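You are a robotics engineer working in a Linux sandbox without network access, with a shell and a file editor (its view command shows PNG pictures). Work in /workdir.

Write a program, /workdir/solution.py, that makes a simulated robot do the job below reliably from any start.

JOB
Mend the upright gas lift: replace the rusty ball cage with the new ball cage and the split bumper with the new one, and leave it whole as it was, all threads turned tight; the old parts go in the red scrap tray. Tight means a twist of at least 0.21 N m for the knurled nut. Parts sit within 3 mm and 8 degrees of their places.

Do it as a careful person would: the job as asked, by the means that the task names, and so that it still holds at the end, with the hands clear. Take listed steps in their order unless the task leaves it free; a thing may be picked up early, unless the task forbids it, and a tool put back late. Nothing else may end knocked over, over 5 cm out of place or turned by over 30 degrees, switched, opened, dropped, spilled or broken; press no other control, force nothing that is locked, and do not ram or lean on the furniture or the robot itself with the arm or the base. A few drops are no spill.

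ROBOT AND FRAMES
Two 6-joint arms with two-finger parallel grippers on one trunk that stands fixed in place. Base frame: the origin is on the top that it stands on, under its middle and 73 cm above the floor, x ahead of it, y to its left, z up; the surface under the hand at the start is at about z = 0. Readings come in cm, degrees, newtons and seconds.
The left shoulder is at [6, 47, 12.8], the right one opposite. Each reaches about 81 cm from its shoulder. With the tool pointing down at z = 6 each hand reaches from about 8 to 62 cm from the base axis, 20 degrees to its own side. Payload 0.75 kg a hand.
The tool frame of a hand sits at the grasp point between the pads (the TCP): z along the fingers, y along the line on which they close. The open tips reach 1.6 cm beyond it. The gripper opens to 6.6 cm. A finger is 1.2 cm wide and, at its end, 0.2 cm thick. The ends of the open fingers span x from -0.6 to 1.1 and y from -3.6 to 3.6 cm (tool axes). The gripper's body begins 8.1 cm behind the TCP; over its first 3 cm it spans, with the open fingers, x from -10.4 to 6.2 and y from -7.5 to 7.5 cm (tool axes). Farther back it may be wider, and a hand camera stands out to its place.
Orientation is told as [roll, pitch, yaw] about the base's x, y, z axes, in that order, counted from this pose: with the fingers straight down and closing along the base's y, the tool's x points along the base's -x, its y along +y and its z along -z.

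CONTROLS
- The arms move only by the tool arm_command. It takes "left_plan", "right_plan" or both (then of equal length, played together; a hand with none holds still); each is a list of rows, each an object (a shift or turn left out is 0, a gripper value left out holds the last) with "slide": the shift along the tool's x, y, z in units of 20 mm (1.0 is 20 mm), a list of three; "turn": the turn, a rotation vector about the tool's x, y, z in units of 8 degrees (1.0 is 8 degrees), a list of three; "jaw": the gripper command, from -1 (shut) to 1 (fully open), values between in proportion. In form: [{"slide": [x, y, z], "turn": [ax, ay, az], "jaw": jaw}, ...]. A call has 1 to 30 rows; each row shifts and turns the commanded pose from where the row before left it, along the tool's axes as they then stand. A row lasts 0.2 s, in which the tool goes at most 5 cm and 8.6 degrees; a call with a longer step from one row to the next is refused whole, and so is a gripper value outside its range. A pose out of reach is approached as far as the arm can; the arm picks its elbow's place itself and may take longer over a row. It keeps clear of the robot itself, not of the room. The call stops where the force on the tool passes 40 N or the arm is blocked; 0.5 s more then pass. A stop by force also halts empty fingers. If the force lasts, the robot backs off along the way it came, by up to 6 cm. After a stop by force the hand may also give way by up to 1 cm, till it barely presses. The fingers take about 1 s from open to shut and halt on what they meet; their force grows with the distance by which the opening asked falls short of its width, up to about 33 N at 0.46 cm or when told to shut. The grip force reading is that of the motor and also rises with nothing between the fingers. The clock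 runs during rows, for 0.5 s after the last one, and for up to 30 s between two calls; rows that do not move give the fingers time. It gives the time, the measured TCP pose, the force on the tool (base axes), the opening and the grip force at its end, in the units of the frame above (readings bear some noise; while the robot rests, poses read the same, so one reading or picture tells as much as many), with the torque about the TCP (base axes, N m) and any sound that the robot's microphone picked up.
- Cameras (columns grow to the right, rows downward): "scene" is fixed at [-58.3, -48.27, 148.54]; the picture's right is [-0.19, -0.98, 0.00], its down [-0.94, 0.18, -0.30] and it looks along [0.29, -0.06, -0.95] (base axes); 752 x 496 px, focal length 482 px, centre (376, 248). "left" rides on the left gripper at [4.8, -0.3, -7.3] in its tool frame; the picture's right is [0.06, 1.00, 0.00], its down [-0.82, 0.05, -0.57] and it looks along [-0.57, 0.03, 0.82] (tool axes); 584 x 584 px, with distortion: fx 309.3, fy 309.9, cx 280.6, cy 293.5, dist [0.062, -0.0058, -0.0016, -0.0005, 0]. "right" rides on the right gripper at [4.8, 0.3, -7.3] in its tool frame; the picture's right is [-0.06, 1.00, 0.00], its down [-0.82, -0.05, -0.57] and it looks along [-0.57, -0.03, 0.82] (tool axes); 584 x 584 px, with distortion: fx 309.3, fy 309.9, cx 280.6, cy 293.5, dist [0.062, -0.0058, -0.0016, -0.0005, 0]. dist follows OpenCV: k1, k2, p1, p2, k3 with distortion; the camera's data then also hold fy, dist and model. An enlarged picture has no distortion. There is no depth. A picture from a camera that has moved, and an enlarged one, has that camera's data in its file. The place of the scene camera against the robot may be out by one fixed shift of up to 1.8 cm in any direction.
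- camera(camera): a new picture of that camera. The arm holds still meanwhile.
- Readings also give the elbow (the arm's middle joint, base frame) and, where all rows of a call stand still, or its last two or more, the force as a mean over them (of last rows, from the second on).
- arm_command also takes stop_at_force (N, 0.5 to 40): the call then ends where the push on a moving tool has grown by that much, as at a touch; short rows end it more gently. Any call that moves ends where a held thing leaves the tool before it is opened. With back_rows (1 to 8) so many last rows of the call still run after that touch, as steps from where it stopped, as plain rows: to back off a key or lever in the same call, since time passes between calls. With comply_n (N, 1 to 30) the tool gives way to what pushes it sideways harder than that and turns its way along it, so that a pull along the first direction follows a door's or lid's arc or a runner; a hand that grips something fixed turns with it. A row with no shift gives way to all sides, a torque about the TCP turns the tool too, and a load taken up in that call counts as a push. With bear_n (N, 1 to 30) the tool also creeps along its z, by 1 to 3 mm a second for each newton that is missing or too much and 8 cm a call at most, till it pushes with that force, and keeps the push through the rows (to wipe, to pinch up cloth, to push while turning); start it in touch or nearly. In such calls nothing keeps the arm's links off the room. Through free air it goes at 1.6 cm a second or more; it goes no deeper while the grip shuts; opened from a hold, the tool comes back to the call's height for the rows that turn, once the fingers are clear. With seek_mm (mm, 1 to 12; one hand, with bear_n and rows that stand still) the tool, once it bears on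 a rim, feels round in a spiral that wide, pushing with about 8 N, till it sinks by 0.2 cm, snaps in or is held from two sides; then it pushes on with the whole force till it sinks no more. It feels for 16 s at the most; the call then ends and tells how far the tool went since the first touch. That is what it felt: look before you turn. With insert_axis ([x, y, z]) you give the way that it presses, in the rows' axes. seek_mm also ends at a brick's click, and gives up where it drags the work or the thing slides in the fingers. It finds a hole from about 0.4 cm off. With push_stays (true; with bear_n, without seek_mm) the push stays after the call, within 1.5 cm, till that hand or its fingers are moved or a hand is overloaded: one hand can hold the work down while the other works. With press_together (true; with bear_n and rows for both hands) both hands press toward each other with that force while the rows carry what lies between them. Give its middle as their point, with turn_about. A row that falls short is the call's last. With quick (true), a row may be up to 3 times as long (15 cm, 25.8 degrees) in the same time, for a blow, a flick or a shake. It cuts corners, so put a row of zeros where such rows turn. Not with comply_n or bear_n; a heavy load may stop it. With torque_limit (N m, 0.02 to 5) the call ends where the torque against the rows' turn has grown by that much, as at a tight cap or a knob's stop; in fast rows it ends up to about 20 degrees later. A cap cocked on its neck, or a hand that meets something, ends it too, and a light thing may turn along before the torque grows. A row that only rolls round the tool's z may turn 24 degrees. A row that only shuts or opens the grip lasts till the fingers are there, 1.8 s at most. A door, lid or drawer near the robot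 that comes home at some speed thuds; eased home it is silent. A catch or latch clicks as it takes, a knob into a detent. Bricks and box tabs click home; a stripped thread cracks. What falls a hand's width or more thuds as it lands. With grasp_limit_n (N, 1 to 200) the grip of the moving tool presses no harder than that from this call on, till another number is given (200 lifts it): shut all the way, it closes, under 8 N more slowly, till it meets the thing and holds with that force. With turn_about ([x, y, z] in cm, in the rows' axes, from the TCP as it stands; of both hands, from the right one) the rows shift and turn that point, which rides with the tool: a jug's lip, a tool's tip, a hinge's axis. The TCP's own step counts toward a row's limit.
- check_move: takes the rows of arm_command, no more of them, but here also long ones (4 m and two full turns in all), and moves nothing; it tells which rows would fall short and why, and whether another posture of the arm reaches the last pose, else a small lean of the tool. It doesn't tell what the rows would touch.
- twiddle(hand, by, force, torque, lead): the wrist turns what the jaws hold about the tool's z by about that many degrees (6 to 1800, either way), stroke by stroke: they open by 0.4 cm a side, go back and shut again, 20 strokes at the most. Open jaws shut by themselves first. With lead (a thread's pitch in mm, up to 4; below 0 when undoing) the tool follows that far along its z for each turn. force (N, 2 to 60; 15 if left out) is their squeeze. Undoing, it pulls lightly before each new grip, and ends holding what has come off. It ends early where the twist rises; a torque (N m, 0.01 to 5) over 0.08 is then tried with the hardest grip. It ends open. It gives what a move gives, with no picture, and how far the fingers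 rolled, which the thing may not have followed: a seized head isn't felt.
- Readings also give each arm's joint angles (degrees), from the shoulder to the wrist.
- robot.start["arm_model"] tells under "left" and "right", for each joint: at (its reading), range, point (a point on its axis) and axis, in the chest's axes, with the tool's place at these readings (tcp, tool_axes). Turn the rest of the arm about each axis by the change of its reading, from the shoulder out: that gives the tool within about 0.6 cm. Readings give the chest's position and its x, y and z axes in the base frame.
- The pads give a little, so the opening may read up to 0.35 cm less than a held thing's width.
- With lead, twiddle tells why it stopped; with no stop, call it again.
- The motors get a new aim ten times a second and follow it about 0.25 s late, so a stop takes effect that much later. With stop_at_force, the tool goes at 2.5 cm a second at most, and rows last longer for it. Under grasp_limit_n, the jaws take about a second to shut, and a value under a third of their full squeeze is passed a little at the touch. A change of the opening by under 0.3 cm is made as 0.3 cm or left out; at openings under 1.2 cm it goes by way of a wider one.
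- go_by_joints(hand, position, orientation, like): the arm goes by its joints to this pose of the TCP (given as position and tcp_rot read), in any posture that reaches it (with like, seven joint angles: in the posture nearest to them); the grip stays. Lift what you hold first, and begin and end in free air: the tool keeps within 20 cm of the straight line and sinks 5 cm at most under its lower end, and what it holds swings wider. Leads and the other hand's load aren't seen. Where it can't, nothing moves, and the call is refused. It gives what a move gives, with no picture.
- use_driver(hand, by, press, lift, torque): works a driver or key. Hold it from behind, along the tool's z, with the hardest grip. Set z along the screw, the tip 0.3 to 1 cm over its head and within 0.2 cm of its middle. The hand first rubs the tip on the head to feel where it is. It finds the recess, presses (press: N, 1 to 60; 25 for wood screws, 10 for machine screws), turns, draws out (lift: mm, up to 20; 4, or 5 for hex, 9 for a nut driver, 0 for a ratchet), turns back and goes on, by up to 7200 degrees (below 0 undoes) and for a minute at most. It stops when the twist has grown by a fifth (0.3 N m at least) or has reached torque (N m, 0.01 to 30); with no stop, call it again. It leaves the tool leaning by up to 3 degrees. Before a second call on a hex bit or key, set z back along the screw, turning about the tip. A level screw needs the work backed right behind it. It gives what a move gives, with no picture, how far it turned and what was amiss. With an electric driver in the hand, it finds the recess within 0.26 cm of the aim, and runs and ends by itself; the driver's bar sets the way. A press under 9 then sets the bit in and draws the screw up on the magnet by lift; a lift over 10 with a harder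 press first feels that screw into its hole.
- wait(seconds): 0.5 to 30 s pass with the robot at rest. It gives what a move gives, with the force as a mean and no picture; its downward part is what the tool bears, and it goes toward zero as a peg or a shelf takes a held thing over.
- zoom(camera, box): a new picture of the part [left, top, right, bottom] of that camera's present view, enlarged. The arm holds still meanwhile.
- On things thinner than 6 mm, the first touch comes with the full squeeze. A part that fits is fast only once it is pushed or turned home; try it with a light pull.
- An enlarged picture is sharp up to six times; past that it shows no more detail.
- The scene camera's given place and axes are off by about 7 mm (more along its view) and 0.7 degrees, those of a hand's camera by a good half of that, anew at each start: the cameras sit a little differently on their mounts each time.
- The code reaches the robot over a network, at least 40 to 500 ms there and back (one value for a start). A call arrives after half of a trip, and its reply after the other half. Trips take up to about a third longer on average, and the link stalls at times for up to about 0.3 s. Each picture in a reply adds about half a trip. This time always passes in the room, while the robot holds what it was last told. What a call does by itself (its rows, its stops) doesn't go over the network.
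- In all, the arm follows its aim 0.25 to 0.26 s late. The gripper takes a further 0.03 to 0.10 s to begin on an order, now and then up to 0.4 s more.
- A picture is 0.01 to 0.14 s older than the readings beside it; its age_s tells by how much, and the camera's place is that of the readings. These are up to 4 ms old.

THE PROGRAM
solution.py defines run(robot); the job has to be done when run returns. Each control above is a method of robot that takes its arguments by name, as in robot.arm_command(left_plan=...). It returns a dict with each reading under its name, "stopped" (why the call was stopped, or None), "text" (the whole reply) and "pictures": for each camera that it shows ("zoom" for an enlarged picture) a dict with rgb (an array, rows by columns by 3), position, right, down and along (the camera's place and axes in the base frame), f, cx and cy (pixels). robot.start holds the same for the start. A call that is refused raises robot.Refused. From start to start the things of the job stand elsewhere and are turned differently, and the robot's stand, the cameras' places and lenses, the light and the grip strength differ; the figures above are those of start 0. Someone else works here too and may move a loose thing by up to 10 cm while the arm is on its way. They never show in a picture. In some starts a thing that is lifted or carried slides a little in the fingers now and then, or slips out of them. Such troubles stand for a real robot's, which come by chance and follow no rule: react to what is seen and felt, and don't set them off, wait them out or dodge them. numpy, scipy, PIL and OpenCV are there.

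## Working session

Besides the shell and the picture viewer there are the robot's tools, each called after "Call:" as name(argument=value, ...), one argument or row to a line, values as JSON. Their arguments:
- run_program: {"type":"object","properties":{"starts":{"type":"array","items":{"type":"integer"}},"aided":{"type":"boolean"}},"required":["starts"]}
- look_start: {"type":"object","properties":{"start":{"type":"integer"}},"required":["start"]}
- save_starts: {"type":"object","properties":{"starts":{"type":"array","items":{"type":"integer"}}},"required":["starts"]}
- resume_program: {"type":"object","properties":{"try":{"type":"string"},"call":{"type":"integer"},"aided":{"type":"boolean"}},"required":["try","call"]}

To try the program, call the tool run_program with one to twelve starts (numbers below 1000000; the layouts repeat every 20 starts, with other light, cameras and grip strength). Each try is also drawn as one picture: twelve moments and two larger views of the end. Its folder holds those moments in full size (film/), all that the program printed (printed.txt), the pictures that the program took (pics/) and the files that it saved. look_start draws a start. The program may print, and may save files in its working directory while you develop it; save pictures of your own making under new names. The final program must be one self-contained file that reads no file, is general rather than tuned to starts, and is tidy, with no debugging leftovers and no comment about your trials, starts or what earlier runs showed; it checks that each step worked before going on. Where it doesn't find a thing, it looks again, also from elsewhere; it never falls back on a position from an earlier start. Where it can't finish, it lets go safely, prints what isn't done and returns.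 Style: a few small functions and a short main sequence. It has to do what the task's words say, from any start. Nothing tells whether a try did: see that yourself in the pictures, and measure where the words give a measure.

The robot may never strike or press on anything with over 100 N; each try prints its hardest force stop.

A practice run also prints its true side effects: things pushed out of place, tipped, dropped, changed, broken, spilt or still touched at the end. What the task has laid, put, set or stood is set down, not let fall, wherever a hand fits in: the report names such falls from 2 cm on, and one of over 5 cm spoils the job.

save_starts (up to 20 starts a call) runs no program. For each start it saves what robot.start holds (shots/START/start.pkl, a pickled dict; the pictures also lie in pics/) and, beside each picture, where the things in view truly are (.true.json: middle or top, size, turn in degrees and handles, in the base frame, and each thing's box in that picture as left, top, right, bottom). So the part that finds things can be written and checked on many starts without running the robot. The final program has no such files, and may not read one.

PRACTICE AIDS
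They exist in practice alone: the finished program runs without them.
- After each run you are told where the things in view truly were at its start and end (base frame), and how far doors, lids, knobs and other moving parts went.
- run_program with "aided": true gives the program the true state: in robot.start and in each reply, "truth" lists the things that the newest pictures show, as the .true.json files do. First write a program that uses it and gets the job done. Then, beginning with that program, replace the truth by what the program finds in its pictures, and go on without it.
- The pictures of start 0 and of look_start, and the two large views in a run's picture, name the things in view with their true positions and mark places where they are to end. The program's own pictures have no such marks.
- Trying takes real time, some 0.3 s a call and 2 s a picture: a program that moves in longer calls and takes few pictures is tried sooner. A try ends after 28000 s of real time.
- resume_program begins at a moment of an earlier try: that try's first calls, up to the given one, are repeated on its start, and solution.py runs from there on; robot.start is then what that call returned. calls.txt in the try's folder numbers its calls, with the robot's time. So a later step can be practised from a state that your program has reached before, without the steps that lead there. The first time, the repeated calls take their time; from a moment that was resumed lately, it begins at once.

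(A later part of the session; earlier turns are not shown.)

View /workdir/m_scene.png

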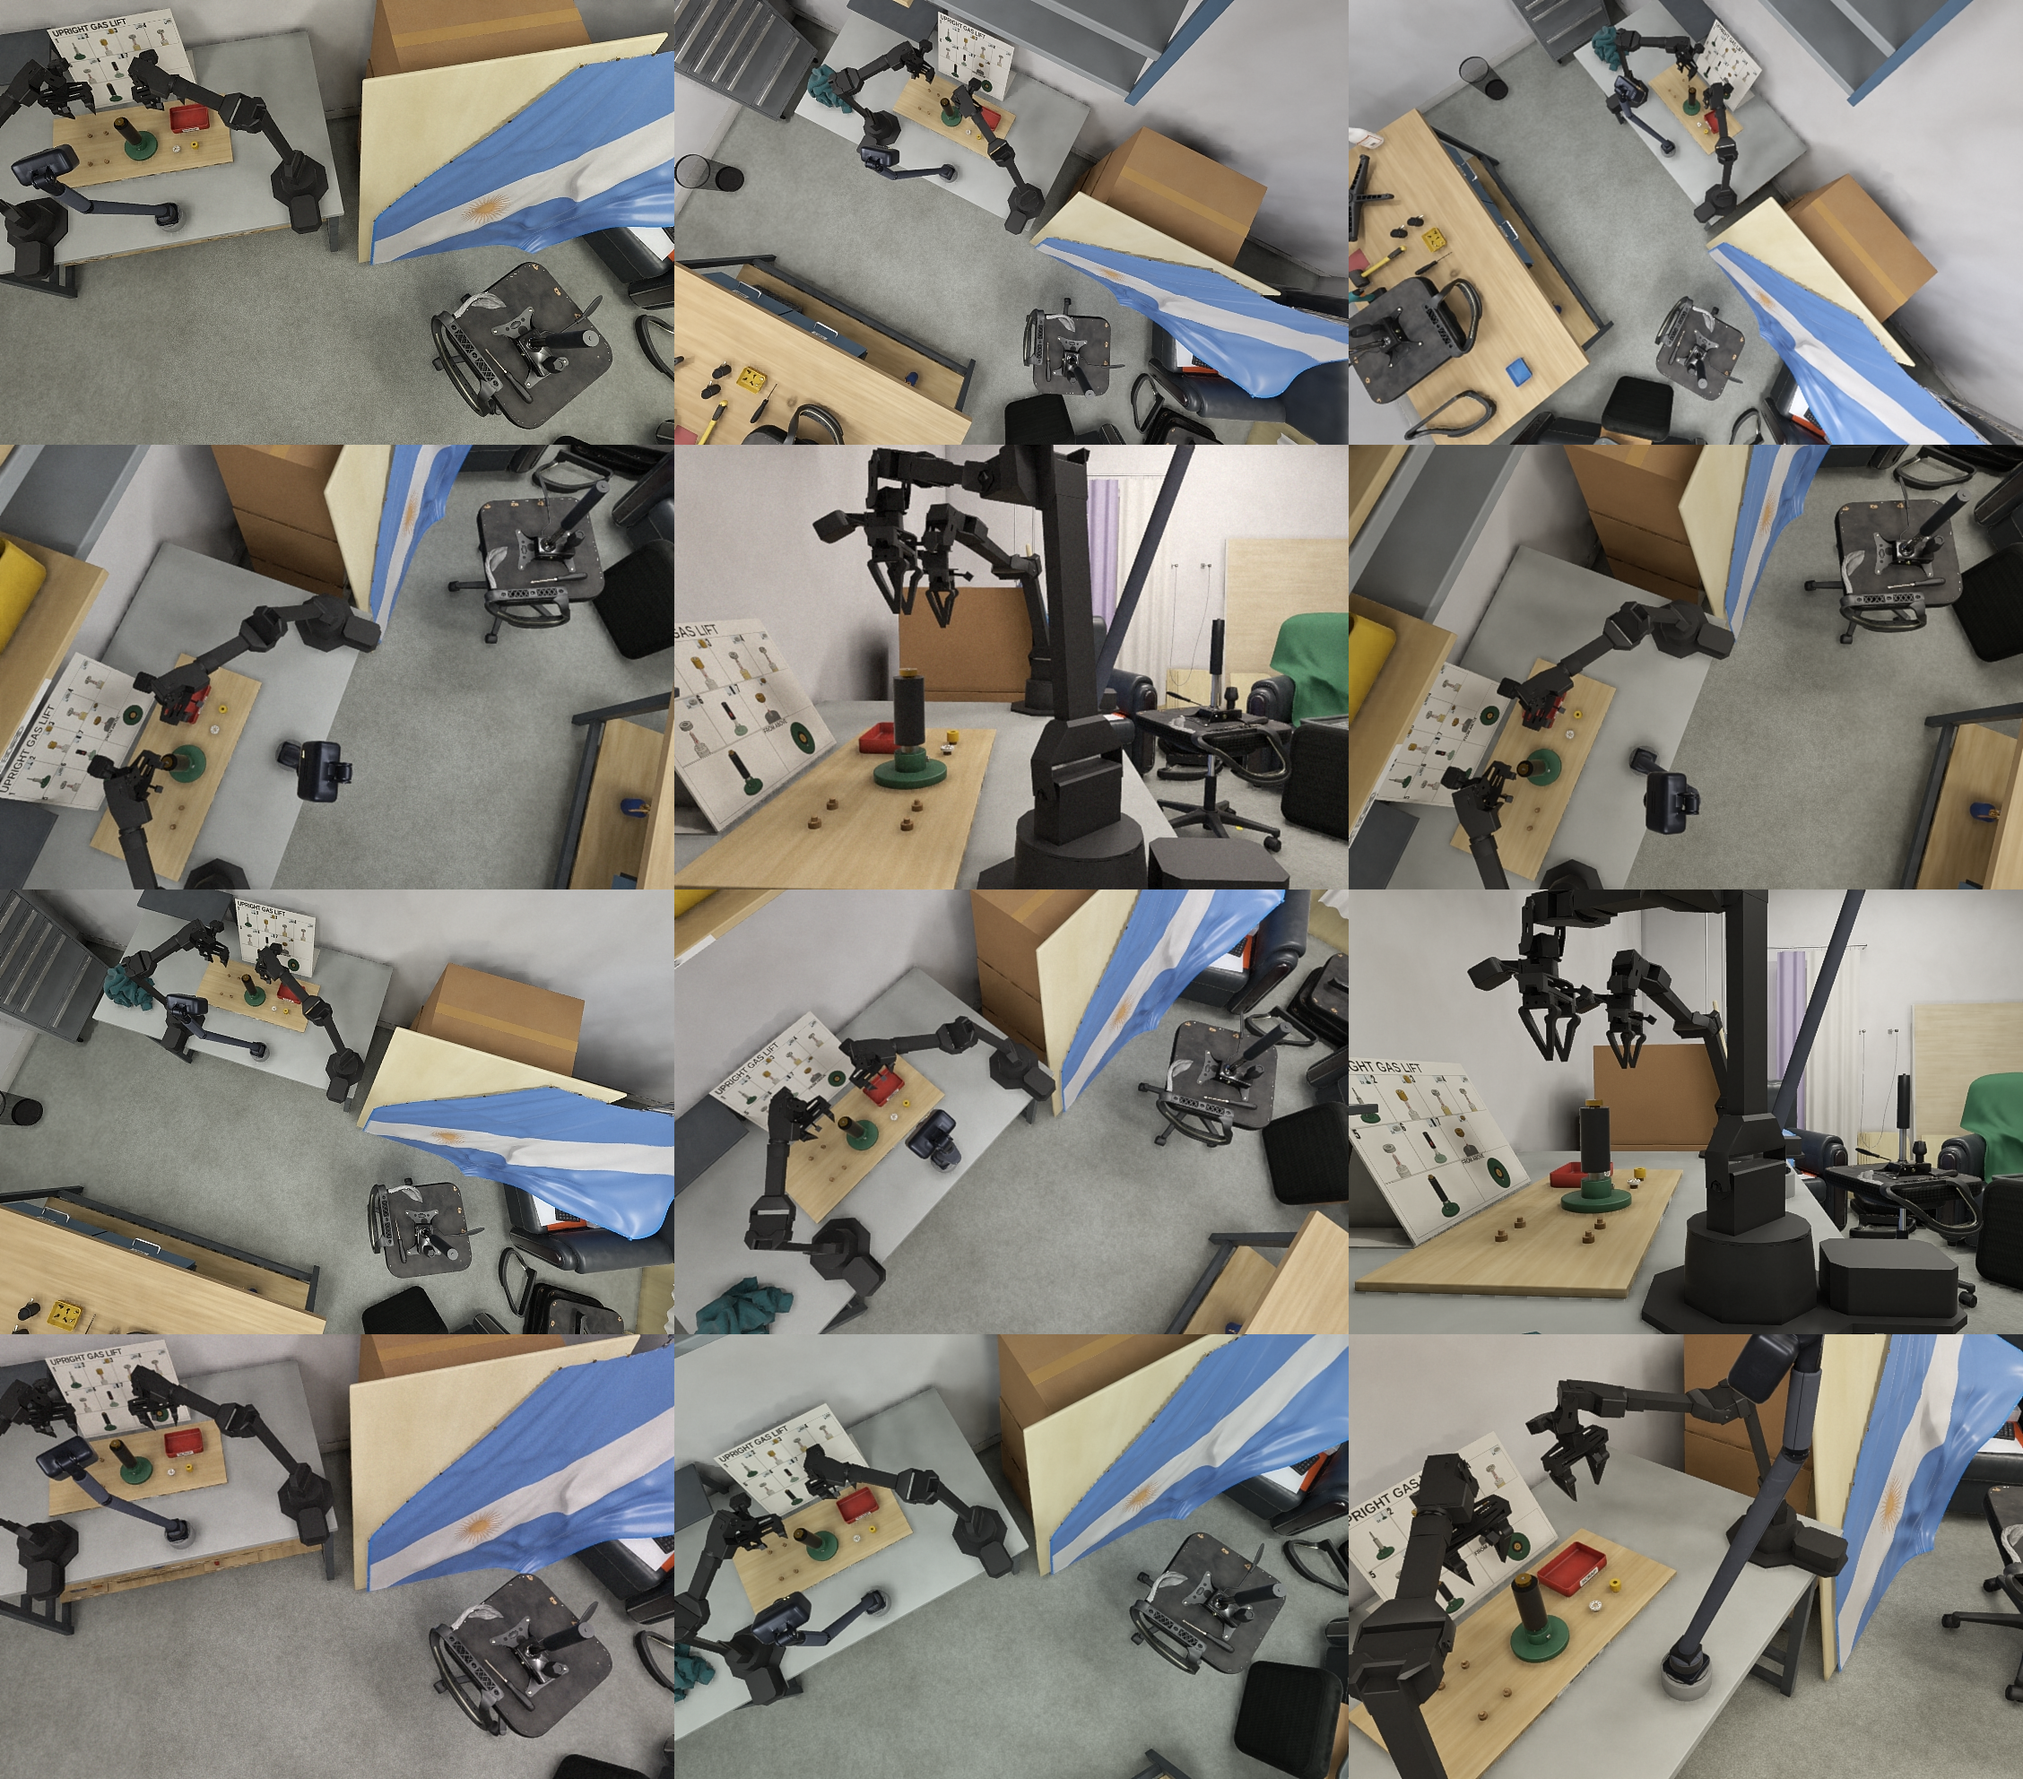

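```bash
cd /workdir; cat > solution.py <<'EOF'
import numpy as np
from PIL import Image
def proj(p, X):
    d=np.array(X,float)-p['position']
    return p['cx']+p['f']*d@p['right']/(d@p['along']), p['cy']+p['f']*d@p['down']/(d@p['along'])
def run(robot):
    print([a for a in dir(robot) if not a.startswith('_')])
    p=robot.start['pictures']['scene']
    T={t['name']:t for t in robot.start['truth']} if isinstance(robot.start['truth'],list) else robot.start['truth']
    print(robot.start['truth'])
    y=T['piston stand']['centre'][1]
    for X,w in (((30.5,y,11),13),((30.5,y,18),5),((30.5,y,5),5),((26.5,y-16.5,2),7),((30.5,y+16,2),10),((61,y,13),24),((61,y+10,19),12),((61,y-10,19),12),((59,y+10,7),12),((59,y-10,7),12)):
        u,v=proj(p,X)
        s=w*p['f']/np.linalg.norm(np.array(X)-p['position'])
        try:
            r=robot.zoom(camera='scene',box=[int(max(0,u-s)),int(max(0,v-s)),int(min(752,u+s)),int(min(496,v+s))])
            z=r['pictures']['zoom']
            print({a:(b if a!='rgb' else b.shape) for a,b in z.items()}, r['text'])
        except robot.Refused as e:
            print('refused',e)
EOF
```

```text
(no output)
```

Call:
run_program(
  starts=[8],
  aided=true,
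)

```text
start 8: the program ran to its end; ended at 6 s after 10 calls; force stops 0; side effects: none; picture: runs/002_start8/film.png
truly, at the start (base frame, cm): new bumper middle [26.5, -6.0, 2.9], turned -90.0 degrees; new ball cage middle [26.5, 1.0, 2.4], turned -90.0 degrees; outer tube middle [30.5, 14.0, 12.6], turned -90.0 degrees; knurled nut middle [30.5, 14.0, 18.6], turned -90.0 degrees; red scrap tray top [38.5, -5.0, 1.6], turned -90.0 degrees; piston stand middle [30.5, 14.0, 10.3], turned -90.0 degrees; red scrap tray middle [38.5, -5.0, 2.7], turned -90.0 degrees; repair kit board middle [33.5, 14.0, 1.4], turned -90.0 degrees; gas lift leaflet middle [60.4, 13.0, 13.3], turned -88.0 degrees
truly, at the end (base frame, cm): new bumper middle [26.5, -6.0, 2.9], turned -90.0 degrees; new ball cage middle [26.5, 1.0, 2.4], turned -90.0 degrees; outer tube middle [30.5, 14.0, 12.6], turned -90.0 degrees; knurled nut middle [30.5, 14.0, 18.6], turned -90.0 degrees; red scrap tray top [38.5, -5.0, 1.6], turned -90.0 degrees; piston stand middle [30.5, 14.0, 10.3], turned -90.0 degrees; red scrap tray middle [38.5, -5.0, 2.7], turned -90.0 degrees; repair kit board middle [33.5, 14.0, 1.4], turned -90.0 degrees; gas lift leaflet middle [60.4, 13.0, 13.3], turned -88.0 degrees
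': 228.9, 'age_s': 0.118, 'rgb': (496, 752, 3)} 7.63 times; it has an f, cx and cy of its own
{'position': array([ 6.78, 94.56, 23.66]), 'right': array([-0.9976, -0.0693,  0.    ]), 'down': array([-0.0044,  0.0635, -0.998 ]), 'along': array([ 0.0692, -0.9956, -0.0637]), 'f': 4301.4, 'cx': 1316.8, 'cy': -440.9, 'age_s': 0.091, 'rgb': (496, 752, 3)} 7.87 times; it has an f, cx and cy of its own
{'position': array([ 6.78, 94.56, 23.66]), 'right': array([-0.9976, -0.0693,  0.    ]), 'down': array([-0.0044,  0.0635, -0.998 ]), 'along': array([ 0.0692, -0.9956, -0.0637]), 'f': 3565.6, 'cx': 842.6, 'cy': -300.2, 'age_s': 0.112, 'rgb': (496, 752, 3)} 6.53 times; it has an f, cx and cy of its own
{'position': array([ 6.78, 94.56, 23.66]), 'right': array([-0.9976, -0.0693,  0.    ]), 'down': array([-0.0044,  0.0635, -0.998 ]), 'along': array([ 0.0692, -0.9956, -0.0637]), 'f': 1782.8, 'cx': 886.7, 'cy': -212.1, 'age_s': 0.115, 'rgb': (496, 752, 3)} 3.26 times; it has an f, cx and cy of its own
{'position': array([ 6.78, 94.56, 23.66]), 'right': array([-0.9976, -0.0693,  0.    ]), 'down': array([-0.0044,  0.0635, -0.998 ]), 'along': array([ 0.0692, -0.9956, -0.0637]), 'f': 1007.4, 'cx': 693.3, 'cy': 186.2, 'age_s': 0.079, 'rgb': (496, 752, 3)} 1.84 times; it has an f, cx and cy of its own
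{'position': array([ 6.78, 94.56, 23.66]), 'right': array([-0.9976, -0.0693,  0.    ]), 'down': array([-0.0044,  0.0635, -0.998 ]), 'along': array([ 0.0692, -0.9956, -0.0637]), 'f': 1831.0, 'cx': 1260.1, 'cy': 251.4, 'age_s': 0.119, 'rgb': (496, 752, 3)} 3.35 times; it has an f, cx and cy of its own
{'position': array([ 6.78, 94.56, 23.66]), 'right': array([-0.9976, -0.0693,  0.    ]), 'down': array([-0.0044,  0.0635, -0.998 ]), 'along': array([ 0.0692, -0.9956, -0.0637]), 'f': 2185.4, 'cx': 1488.0, 'cy': 280.0, 'age_s': 0.083, 'rgb': (496, 752, 3)} 4.00 times; it has an f, cx and cy of its own
{'position': array([ 6.78, 94.56, 23.66]), 'right': array([-0.9976, -0.0693,  0.    ]), 'down': array([-0.0044,  0.0635, -0.998 ]), 'along': array([ 0.0692, -0.9956, -0.0637]), 'f': 1843.5, 'cx': 1268.7, 'cy': -43.9, 'age_s': 0.057, 'rgb': (496, 752, 3)} 3.37 times; it has an f, cx and cy of its own
{'position': array([ 6.78, 94.56, 23.66]), 'right': array([-0.9976, -0.0693,  0.    ]), 'down': array([-0.0044,  0.0635, -0.998 ]), 'along': array([ 0.0692, -0.9956, -0.0637]), 'f': 2185.4, 'cx': 1434.0, 'cy': 4.0, 'age_s': 0.097, 'rgb': (496, 752, 3)} 4.00 times; it has an f, cx and cy of its own
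```

```bash
cd /workdir; ls -R runs/002_start8; head -c 2500 runs/002_start8/printed.txt; cat runs/002_start8/calls.txt
cat > mont.py <<'EOF'
import sys
from PIL import Image, ImageDraw
def mont(files,out,cols=3,w=None):
    ims=[Image.open(f).convert('RGB') for f in files]
    if w: ims=[i.resize((w,int(i.height*w/i.width)),Image.LANCZOS) for i in ims]
    W=max(i.width for i in ims);H=max(i.height for i in ims)
    M=Image.new('RGB',(W*cols,H*((len(ims)+cols-1)//cols)))
    for k,(i,f) in enumerate(zip(ims,files)):
        M.paste(i,(W*(k%cols),H*(k//cols)))
        ImageDraw.Draw(M).text((W*(k%cols)+3,H*(k//cols)+3),f.split('/')[-1],fill=(255,0,255))
    M.save(out)
if __name__=='__main__':
    mont(sys.argv[4:],sys.argv[1],int(sys.argv[2]),int(sys.argv[3]) or None)
EOF
python3 mont.py m.png 2 0 $(ls runs/002_start8/pics/*zoom*.png | head -6)
```

```text
runs/002_start8:
calls.txt
film
film.png
pics
printed.txt
solution.py

runs/002_start8/film:
00_0s.png
01_0s.png
02_0s.png
03_5s.png
04_5s.png
05_5s.png
06_5s.png
07_5s.png
08_5s.png
09_6s.png
10_6s.png
11_6s.png

runs/002_start8/pics:
000_left.json
000_left.png
000_right.json
000_right.png
000_scene.json
000_scene.png
001_zoom.json
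001_zoom.png
002_zoom.json
002_zoom.png
003_zoom.json
003_zoom.png
004_zoom.json
004_zoom.png
005_zoom.json
005_zoom.png
006_zoom.json
006_zoom.png
007_zoom.json
007_zoom.png
008_zoom.json
008_zoom.png
009_zoom.json
009_zoom.png
011_zoom.json
011_zoom.png
['Refused', 'start']
[{'name': 'new bumper', 'centre': [26.5, -6.0, 2.9], 'size': [2.5, 2.5, 1.8], 'yaw': -90.0, 'tilt': 0, 'foot_top_z': [2.0, 3.8]}, {'name': 'new ball cage', 'centre': [26.5, 1.0, 2.4], 'size': [2.6, 2.6, 0.8], 'yaw': -90.0, 'tilt': 0, 'foot_top_z': [2.0, 2.8]}, {'name': 'outer tube', 'centre': [30.5, 14.0, 12.6], 'size': [5.0, 5.0, 10.8], 'yaw': -90.0, 'tilt': 0, 'foot_top_z': [7.2, 18.0]}, {'name': 'knurled nut', 'centre': [30.5, 14.0, 18.6], 'size': [3.0, 3.0, 1.3], 'yaw': -90.0, 'tilt': 0, 'foot_top_z': [18.0, 19.3]}, {'name': 'red scrap tray', 'top': [38.5, -5.0, 1.6], 'size': [13.4, 9.4], 'yaw': -90.0}, {'name': 'piston stand', 'centre': [30.5, 14.0, 10.3], 'size': [12.0, 12.0, 18.2], 'yaw': -90.0, 'tilt': 0, 'foot_top_z': [1.2, 19.4]}, {'name': 'red scrap tray', 'centre': [38.5, -5.0, 2.7], 'size': [14.0, 10.0, 3.0], 'yaw': -90.0, 'tilt': 0, 'foot_top_z': [1.2, 4.2]}, {'name': 'repair kit board', 'centre': [33.5, 14.0, 1.4], 'size': [66.0, 30.0, 2.7], 'yaw': -90.0, 'tilt': 0, 'foot_top_z': [0.0, 2.7]}, {'name': 'gas lift leaflet', 'centre': [60.4, 13.0, 13.3], 'size': [42.0, 19.3, 26.5], 'yaw': -88.0, 'tilt': 0, 'foot_top_z': [0.0, 26.5]}]
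{'position': array([ 6.78, 94.56, 23.66]), 'right': array([-0.9976, -0.0693,  0.    ]), 'down': array([-0.0044,  0.0635, -0.998 ]), 'along': array([ 0.0692, -0.9956, -0.0637]), 'f': 1622.7, 'cx': 732.4, 'cy': 104.0, 'age_s': 0.057, 'rgb': (496, 752, 3)} 2.97 times; it has an f, cx and cy of its own
{'position': array([ 6.78, 94.56, 23.66]), 'right': array([-0.9976, -0.0693,  0.    ]), 'down': array([-0.0044,  0.0635, -0.998 ]), 'along': array([ 0.0692, -0.9956, -0.0637]), 'f': 4169.0, 'cx': 1295.5, 'cy': 228.9, 'age_s': 0.118, 'rgb': (496, 752, 3)} 7.63 times; it has an f, cx and cy of its own
{'position': array([ 6.78, 94.56, 23.66]), 'right': array([-0.9976, -0.0693,  0.    ]), 'down': array([-0.0044,  0.0635, -0.998 ]), 'along': array([ 0.0692, -0.9956, -0.0637]), 'f': 4301.4, 'cx': 1316.8, 'cy': -440.9, 'age_s': 0.091, 'rgb': (496, 752, 3)} 7.87 times; it has an f, cx and cy of its own
{'position': array([ 6.78, 94.56, 23.66]), 'right': array([-0.9976, -0.0693,  0.    ]), 'down': array([-0.0044,  0.0635, -0.998 ]), 'along': array([ 0.0692, -0.9956, -0.0637]), 'f': 3565.6, 'cx': 842.6, 'cy': -300.2, 'age_s': 0.112, 'rgb': (496, 752, 3)} 6.53 times; it has an f, cx and cy of its own
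{'position': array([ 6.78, 94.56, 23.66]), 'right': array([-0.9976, -0.0693,  0.    ]), 'down': array([-0.0044, 1 0.2 s zoom
2 0.9 s zoom
3 1.6 s zoom
4 2.2 s zoom
5 2.8 s zoom
6 3.5 s zoom
7 4.1 s zoom
8 4.7 s zoom
9 5.4 s zoom
10 6.0 s zoom
```

View /workdir/m.png

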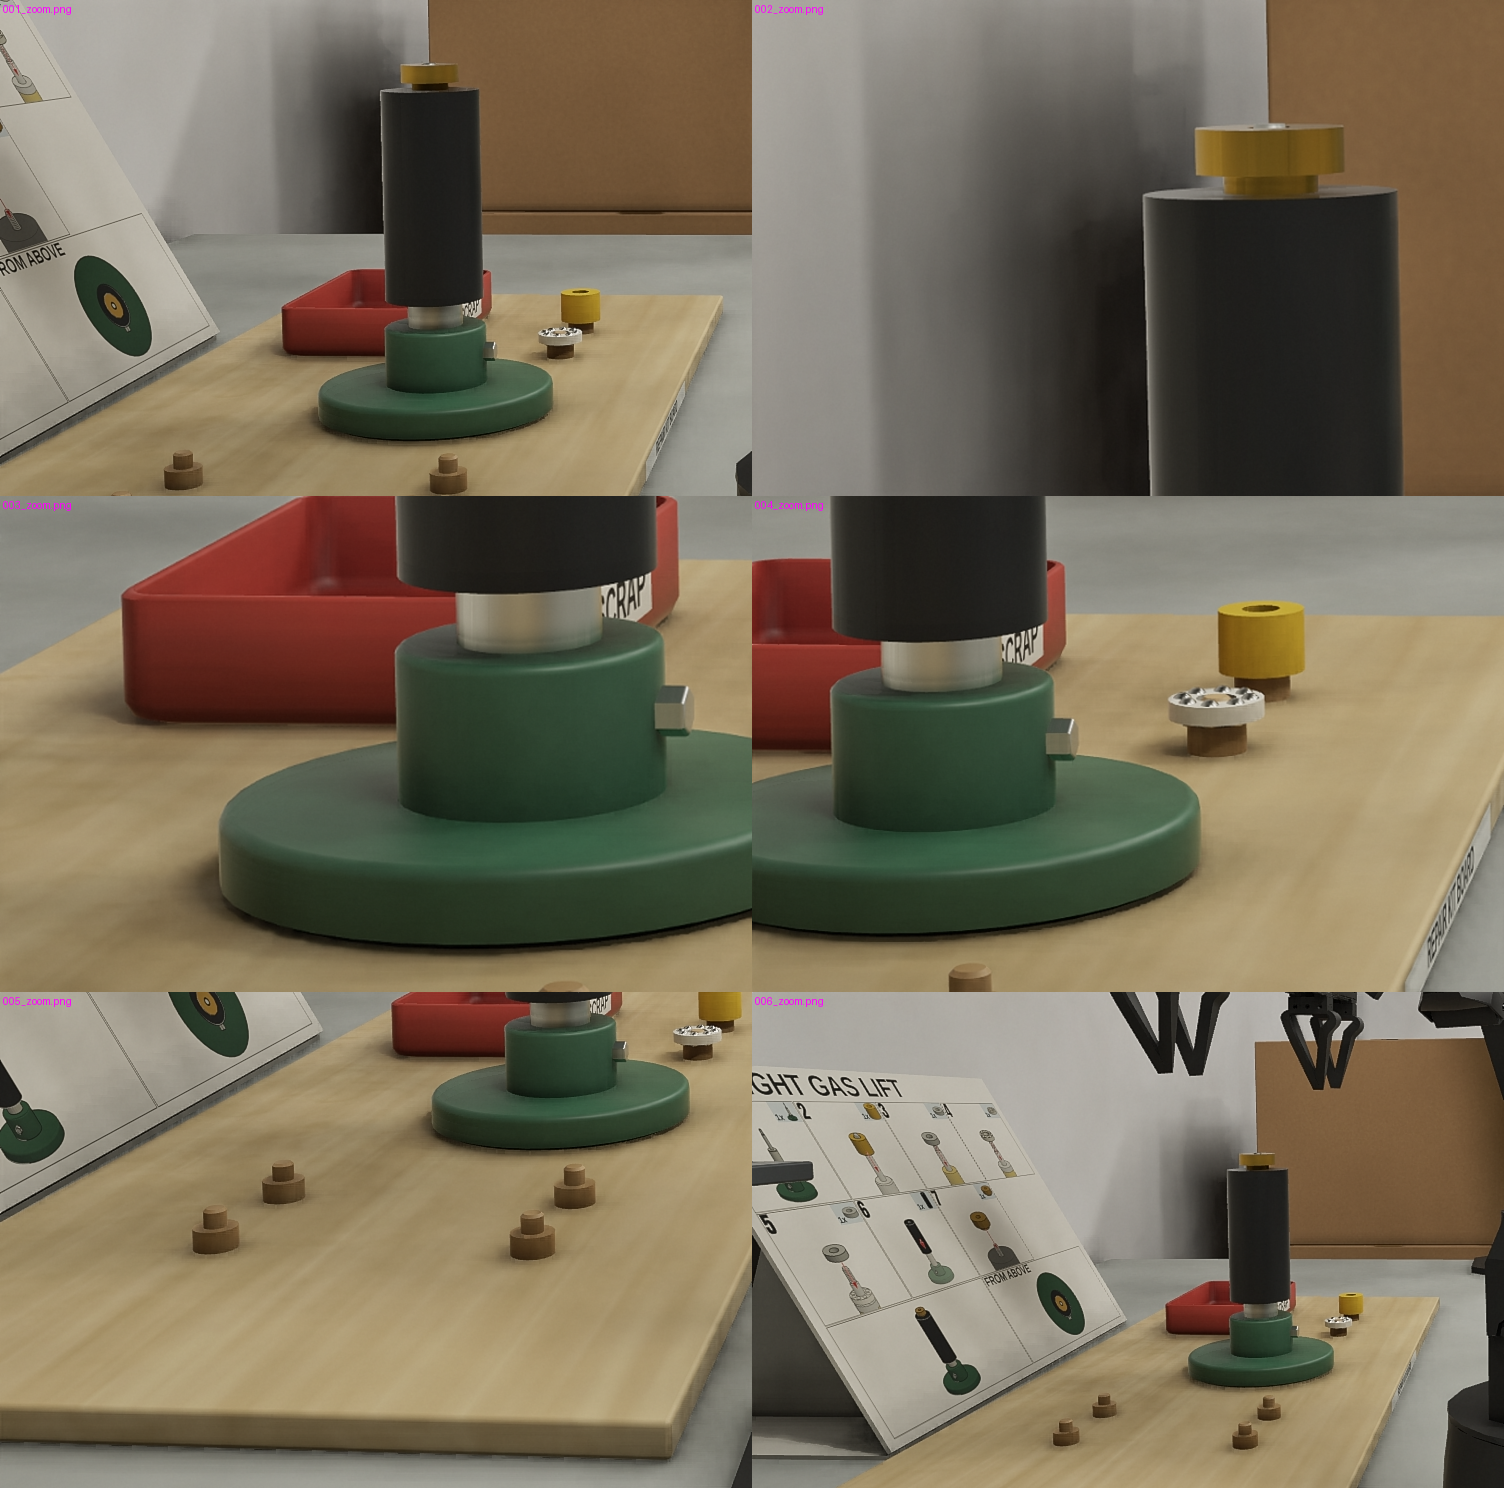

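```bash
cd /workdir; cat > solution.py <<'EOF'
import numpy as np
from scipy.spatial.transform import Rotation as Rot
R0=np.diag([-1.,1,-1])
def rot(rpy): return Rot.from_euler('xyz',rpy,degrees=True).as_matrix()@R0
def proj(p, X):
    d=np.array(X,float)-p['position']
    return p['cx']+p['f']*d@p['right']/(d@p['along']), p['cy']+p['f']*d@p['down']/(d@p['along'])
def rows(p0,Ra,p1,Rb,step=3.,ang=7.):
    rv=Rot.from_matrix(Ra.T@Rb).as_rotvec(degrees=True)
    n=max(1,int(np.ceil(max(np.linalg.norm(p1-p0)/step,np.linalg.norm(rv)/ang))))
    out=[]
    for k in range(n):
        Rk=Ra@Rot.from_rotvec(rv*k/n,degrees=True).as_matrix()
        out.append({'slide':list(Rk.T@(p1-p0)/n/2),'turn':list(rv/n/8)})
    return out
def run(robot):
    s=robot.start
    T={t['name']:t for t in s['truth']}
    y=T['piston stand']['centre'][1]
    p=np.array(s['left_position']);R=rot(s['left_tcp_rot'])
    p1=np.array([36,y+3,31.]);R1=rot([0,-20,0])
    r=robot.arm_command(left_plan=rows(p,R,p1,R1))
    print(r['text'],list(r['pictures']),[k for k in r])
    r=robot.arm_command(left_plan=[{}]*3)
    print(r['text'])
    r=robot.camera(camera='left')
    print(r['text'],list(r))
    pic=r['pictures']['left']
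    for X,w in (((61,y,13),24),((62,y+14,19),7),((62,y+5,19),7),((62,y-5,19),7),((62,y-14,19),7),((58,y+13,11),7),((58,y,11),7),((58,y-13,11),7),((54,y+10,4),8),((54,y-10,4),8)):
        u,v=proj(pic,X)
        s=w*pic['f']/np.linalg.norm(np.array(X)-pic['position'])
        try:
            r=robot.zoom(camera='left',box=[int(max(0,u-s)),int(max(0,v-s)),int(min(584,u+s)),int(min(584,v+s))])
            z=r['pictures']['zoom']
            print({a:(b if a!='rgb' else b.shape) for a,b in z.items()}, r['text'])
        except robot.Refused as e:
            print('refused',e)
EOF
```

```text
(no output)
```

Call:
run_program(
  starts=[8],
  aided=true,
)

```text
start 8: the program ran to its end; ended at 10 s after 13 calls; force stops 0; side effects: none; picture: runs/003_start8/film.png
truly, at the start (base frame, cm): new bumper middle [26.5, -6.0, 2.9], turned -90.0 degrees; new ball cage middle [26.5, 1.0, 2.4], turned -90.0 degrees; outer tube middle [30.5, 14.0, 12.6], turned -90.0 degrees; knurled nut middle [30.5, 14.0, 18.6], turned -90.0 degrees; red scrap tray top [38.5, -5.0, 1.6], turned -90.0 degrees; piston stand middle [30.5, 14.0, 10.3], turned -90.0 degrees; red scrap tray middle [38.5, -5.0, 2.7], turned -90.0 degrees; repair kit board middle [33.5, 14.0, 1.4], turned -90.0 degrees; gas lift leaflet middle [60.4, 13.0, 13.3], turned -88.0 degrees
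truly, at the end (base frame, cm): new bumper middle [26.5, -6.0, 2.9], turned -90.0 degrees; new ball cage middle [26.5, 1.0, 2.4], turned -90.0 degrees; outer tube middle [30.5, 14.0, 12.6], turned -90.0 degrees; knurled nut middle [30.5, 14.0, 18.6], turned -90.0 degrees; red scrap tray top [38.5, -5.0, 1.6], turned -90.0 degrees; red scrap tray middle [38.5, -5.0, 2.7], turned -90.0 degrees; piston stand middle [30.5, 14.0, 10.3], turned -90.0 degrees; repair kit board middle [33.5, 14.0, 1.4], turned -90.0 degrees; gas lift leaflet middle [60.4, 13.0, 13.3], turned -88.0 degrees
, 'f': 1623.4, 'cx': -113.1, 'cy': 65.3, 'age_s': 0.049, 'rgb': (584, 584, 3)} 5.25 times; it has an f, cx and cy of its own
{'position': array([28.9 , 16.76, 36.23]), 'right': array([-0.0572,  0.9983, -0.0121]), 'down': array([0.5726, 0.0428, 0.8187]), 'along': array([ 0.8178,  0.0399, -0.5741]), 'f': 1560.4, 'cx': 269.8, 'cy': 89.0, 'age_s': 0.023, 'rgb': (584, 584, 3)} 5.04 times; it has an f, cx and cy of its own
{'position': array([28.9 , 16.76, 36.23]), 'right': array([-0.0572,  0.9983, -0.0121]), 'down': array([0.5726, 0.0428, 0.8187]), 'along': array([ 0.8178,  0.0399, -0.5741]), 'f': 1593.5, 'cx': 699.8, 'cy': 100.1, 'age_s': 0.03, 'rgb': (584, 584, 3)} 5.15 times; it has an f, cx and cy of its own
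{'position': array([28.9 , 16.76, 36.23]), 'right': array([-0.0572,  0.9983, -0.0121]), 'down': array([0.5726, 0.0428, 0.8187]), 'along': array([ 0.8178,  0.0399, -0.574 ]), 'f': 1725.6, 'cx': 1152.0, 'cy': 101.6, 'age_s': 0.037, 'rgb': (584, 584, 3)} 5.58 times; it has an f, cx and cy of its own
{'position': array([28.9 , 16.76, 36.23]), 'right': array([-0.0572,  0.9983, -0.0121]), 'down': array([0.5726, 0.0428, 0.8187]), 'along': array([ 0.8178,  0.0399, -0.574 ]), 'f': 1668.0, 'cx': -84.3, 'cy': 446.6, 'age_s': 0.044, 'rgb': (584, 584, 3)} 5.39 times; it has an f, cx and cy of its own
{'position': array([28.9 , 16.76, 36.23]), 'right': array([-0.0572,  0.9983, -0.0121]), 'down': array([0.5726, 0.0428, 0.8187]), 'along': array([ 0.8178,  0.0399, -0.574 ]), 'f': 1619.9, 'cx': 466.5, 'cy': 465.5, 'age_s': 0.024, 'rgb': (584, 584, 3)} 5.24 times; it has an f, cx and cy of its own
{'position': array([28.9 , 16.76, 36.23]), 'right': array([-0.0572,  0.9983, -0.0121]), 'down': array([0.5726, 0.0428, 0.8187]), 'along': array([ 0.8178,  0.0399, -0.574 ]), 'f': 1759.4, 'cx': 1076.3, 'cy': 507.6, 'age_s': 0.052, 'rgb': (584, 584, 3)} 5.69 times; it has an f, cx and cy of its own
{'position': array([28.9 , 16.76, 36.23]), 'right': array([-0.0572,  0.9983, -0.0122]), 'down': array([0.5726, 0.0428, 0.8187]), 'along': array([ 0.8178,  0.0399, -0.574 ]), 'f': 1528.5, 'cx': 57.1, 'cy': 741.3, 'age_s': 0.035, 'rgb': (584, 584, 3)} 4.94 times; it has an f, cx and cy of its own
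{'position': array([28.9 , 16.76, 36.23]), 'right': array([-0.0572,  0.9983, -0.0122]), 'down': array([0.5726, 0.0428, 0.8187]), 'along': array([ 0.8178,  0.0399, -0.574 ]), 'f': 1589.0, 'cx': 851.5, 'cy': 801.8, 'age_s': 0.042, 'rgb': (584, 584, 3)} 5.14 times; it has an f, cx and cy of its own
```

```bash
cd /workdir; ls runs/003_start8/pics; head -c 4500 runs/003_start8/printed.txt; python3 -c "
from PIL import Image
import glob
fs=sorted(glob.glob('runs/003_start8/pics/*zoom.png'))
M=Image.new('RGB',(584*4,584*2))
for k,f in enumerate(fs[:8]):
    M.paste(Image.open(f).rotate(180),(584*(k%4),584*(k//4)))
M.save('m.png')
"
```

```text
000_left.json
000_left.png
000_right.json
000_right.png
000_scene.json
000_scene.png
003_left.json
003_left.png
004_zoom.json
004_zoom.png
005_zoom.json
005_zoom.png
006_zoom.json
006_zoom.png
008_zoom.json
008_zoom.png
009_zoom.json
009_zoom.png
010_zoom.json
010_zoom.png
011_zoom.json
011_zoom.png
012_zoom.json
012_zoom.png
013_zoom.json
013_zoom.png
014_zoom.json
014_zoom.png
time: 1.6
left_position: [35.79, 17.03, 30.93]
left_tcp_rot: [0.4, -19.6, -0.2]
left_contact_force: [-4.7, 7.5, -5.5]
left_moment: [0.09, 0.12, -0.1]
left_finger_gap: 6.6
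left_grip_force: 0.0
left_joint angles: [52.5, 5.7, 0.0, 69.4, -15.7, 92.8, 49.9]
left_elbow: [11.41, 39.89, 42.09]
right_position: [28.42, -4.48, 26.73]
right_tcp_rot: [-1.2, 0.5, 0.5]
right_contact_force: [0.7, 0.2, 0.1]
right_moment: [0.03, 0.09, 0.04]
right_finger_gap: 6.6
right_grip_force: 0.1
right_joint angles: [62.2, 31.7, 0.0, 35.8, -0.1, 113.9, 61.6]
right_elbow: [15.69, -28.59, 35.2]
left joints allow a turn about the tool's z of: [220.0, -120.0]
chest position: [-0.02, 0.0, 12.81]
chest axes: [[1.0, 0.0, 0.0], [0.0, 1.0, 0.0], [0.0, 0.0, 1.0]] [] ['stopped', 'text', 'time', 'left_position', 'left_tcp_rot', 'left_contact_force', 'left_moment', 'left_finger_gap', 'left_grip_force', 'left_joint angles', 'left_elbow', 'right_position', 'right_tcp_rot', 'right_contact_force', 'right_moment', 'right_finger_gap', 'right_grip_force', 'right_joint angles', 'right_elbow', "left joints allow a turn about the tool's z of", 'chest position', 'chest axes', 'truth', 'pictures']
time: 3.1
left_position: [35.89, 17.05, 31.0]
left_tcp_rot: [0.5, -19.9, -0.1]
left_contact_force: [-4.9, 8.2, -6.4]
left_mean force: [-5.52, 7.86, -5.94]
left_moment: [0.05, 0.1, -0.1]
left_finger_gap: 6.6
left_grip_force: 0.0
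left_joint angles: [52.5, 5.8, 0.0, 69.3, -15.9, 92.8, 49.9]
left_elbow: [11.5, 39.89, 41.99]
right_position: [28.43, -4.48, 26.72]
right_tcp_rot: [-1.2, 0.5, 0.5]
right_contact_force: [1.3, 0.9, 1.0]
right_mean force: [0.74, 1.13, 1.13]
right_moment: [0.04, 0.08, 0.04]
right_finger_gap: 6.6
right_grip_force: 0.0
right_joint angles: [62.2, 31.7, 0.0, 35.8, -0.1, 113.9, 61.6]
right_elbow: [15.69, -28.59, 35.2]
left joints allow a turn about the tool's z of: [220.0, -120.0]
chest position: [-0.02, 0.0, 12.81]
chest axes: [[1.0, 0.0, 0.0], [0.0, 1.0, 0.0], [0.0, 0.0, 1.0]]
taken ['stopped', 'text', 'taken', 'truth', 'pictures']
{'position': array([28.9 , 16.76, 36.23]), 'right': array([-0.0572,  0.9983, -0.0121]), 'down': array([0.5726, 0.0428, 0.8187]), 'along': array([ 0.8178,  0.0399, -0.5741]), 'f': 494.2, 'cx': 343.7, 'cy': 300.9, 'age_s': 0.055, 'rgb': (584, 584, 3)} 1.60 times; it has an f, cx and cy of its own
{'position': array([28.9 , 16.76, 36.23]), 'right': array([-0.0572,  0.9983, -0.0121]), 'down': array([0.5726, 0.0428, 0.8187]), 'along': array([ 0.8178,  0.0399, -0.5741]), 'f': 1623.4, 'cx': -113.1, 'cy': 65.3, 'age_s': 0.049, 'rgb': (584, 584, 3)} 5.25 times; it has an f, cx and cy of its own
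{'position': array([28.9 , 16.76, 36.23]), 'right': array([-0.0572,  0.9983, -0.0121]), 'down': array([0.5726, 0.0428, 0.8187]), 'along': array([ 0.8178,  0.0399, -0.5741]), 'f': 1560.4, 'cx': 269.8, 'cy': 89.0, 'age_s': 0.023, 'rgb': (584, 584, 3)} 5.04 times; it has an f, cx and cy of its own
{'position': array([28.9 , 16.76, 36.23]), 'right': array([-0.0572,  0.9983, -0.0121]), 'down': array([0.5726, 0.0428, 0.8187]), 'along': array([ 0.8178,  0.0399, -0.5741]), 'f': 1593.5, 'cx': 699.8, 'cy': 100.1, 'age_s': 0.03, 'rgb': (584, 584, 3)} 5.15 times; it has an f, cx and cy of its own
{'position': array([28.9 , 16.76, 36.23]), 'right': array([-0.0572,  0.9983, -0.0121]), 'down': array([0.5726, 0.0428, 0.8187]), 'along': array([ 0.8178,  0.0399, -0.574 ]), 'f': 1725.6, 'cx': 1152.0, 'cy': 101.6, 'age_s': 0.037, 'rgb': (584, 584, 3)} 5.58 times; it has an f, cx and cy of its own
{'position': array([28.9 , 16.76, 36.23]), 'right': array([-0.0572,  0.9983, -0.0121]), 'down': array([0.5726, 0.0428, 0.8187]), 'along': array([ 0.8178,  0.0399, -0.574 ]), 'f': 1668.0, 'cx': -84.3, 'cy': 446.6, 'age_s': 0.044, 'rgb': (584, 584, 3)} 5.39 times; it has an f, cx and cy of its own
{'position': array([28.9 , 16.76, 36.23]), 'right': array([-0.0572,  0.9983, -0.0121]), 'down': array([0.5726, 0.0428, 0.8187]), 'along': array([ 0.8178,  0.0399, -0.574 ]), 'f': 1619.9, 'cx': 466.5, 'cy': 465.5, 'age_s': 0.024, 'rgb': (584, 584, 3)} 5.24 times; it has an f, cx and cy of its own
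{'position': array([28.9 , 16.76, 36.23]), 'right': array([-0.0572,  0.9983, -0.0121]), 'down': array([0.5726, 0.0428, 0.8187]), 'along': array([ 0.8178,  0.0399, -0.574 ]), 'f': 1759.4, 'cx': 1076.3, 'cy': 507.6, 'age_s': 0.052, 'rgb': (584, 584, 3)} 5.69 times; it has an f, cx and cy of its own
{'position': array([28.9 , 16.76, 36.23]), 'right': array([-0.0572,  0.9983, -0.0122]), 'down': array([
```

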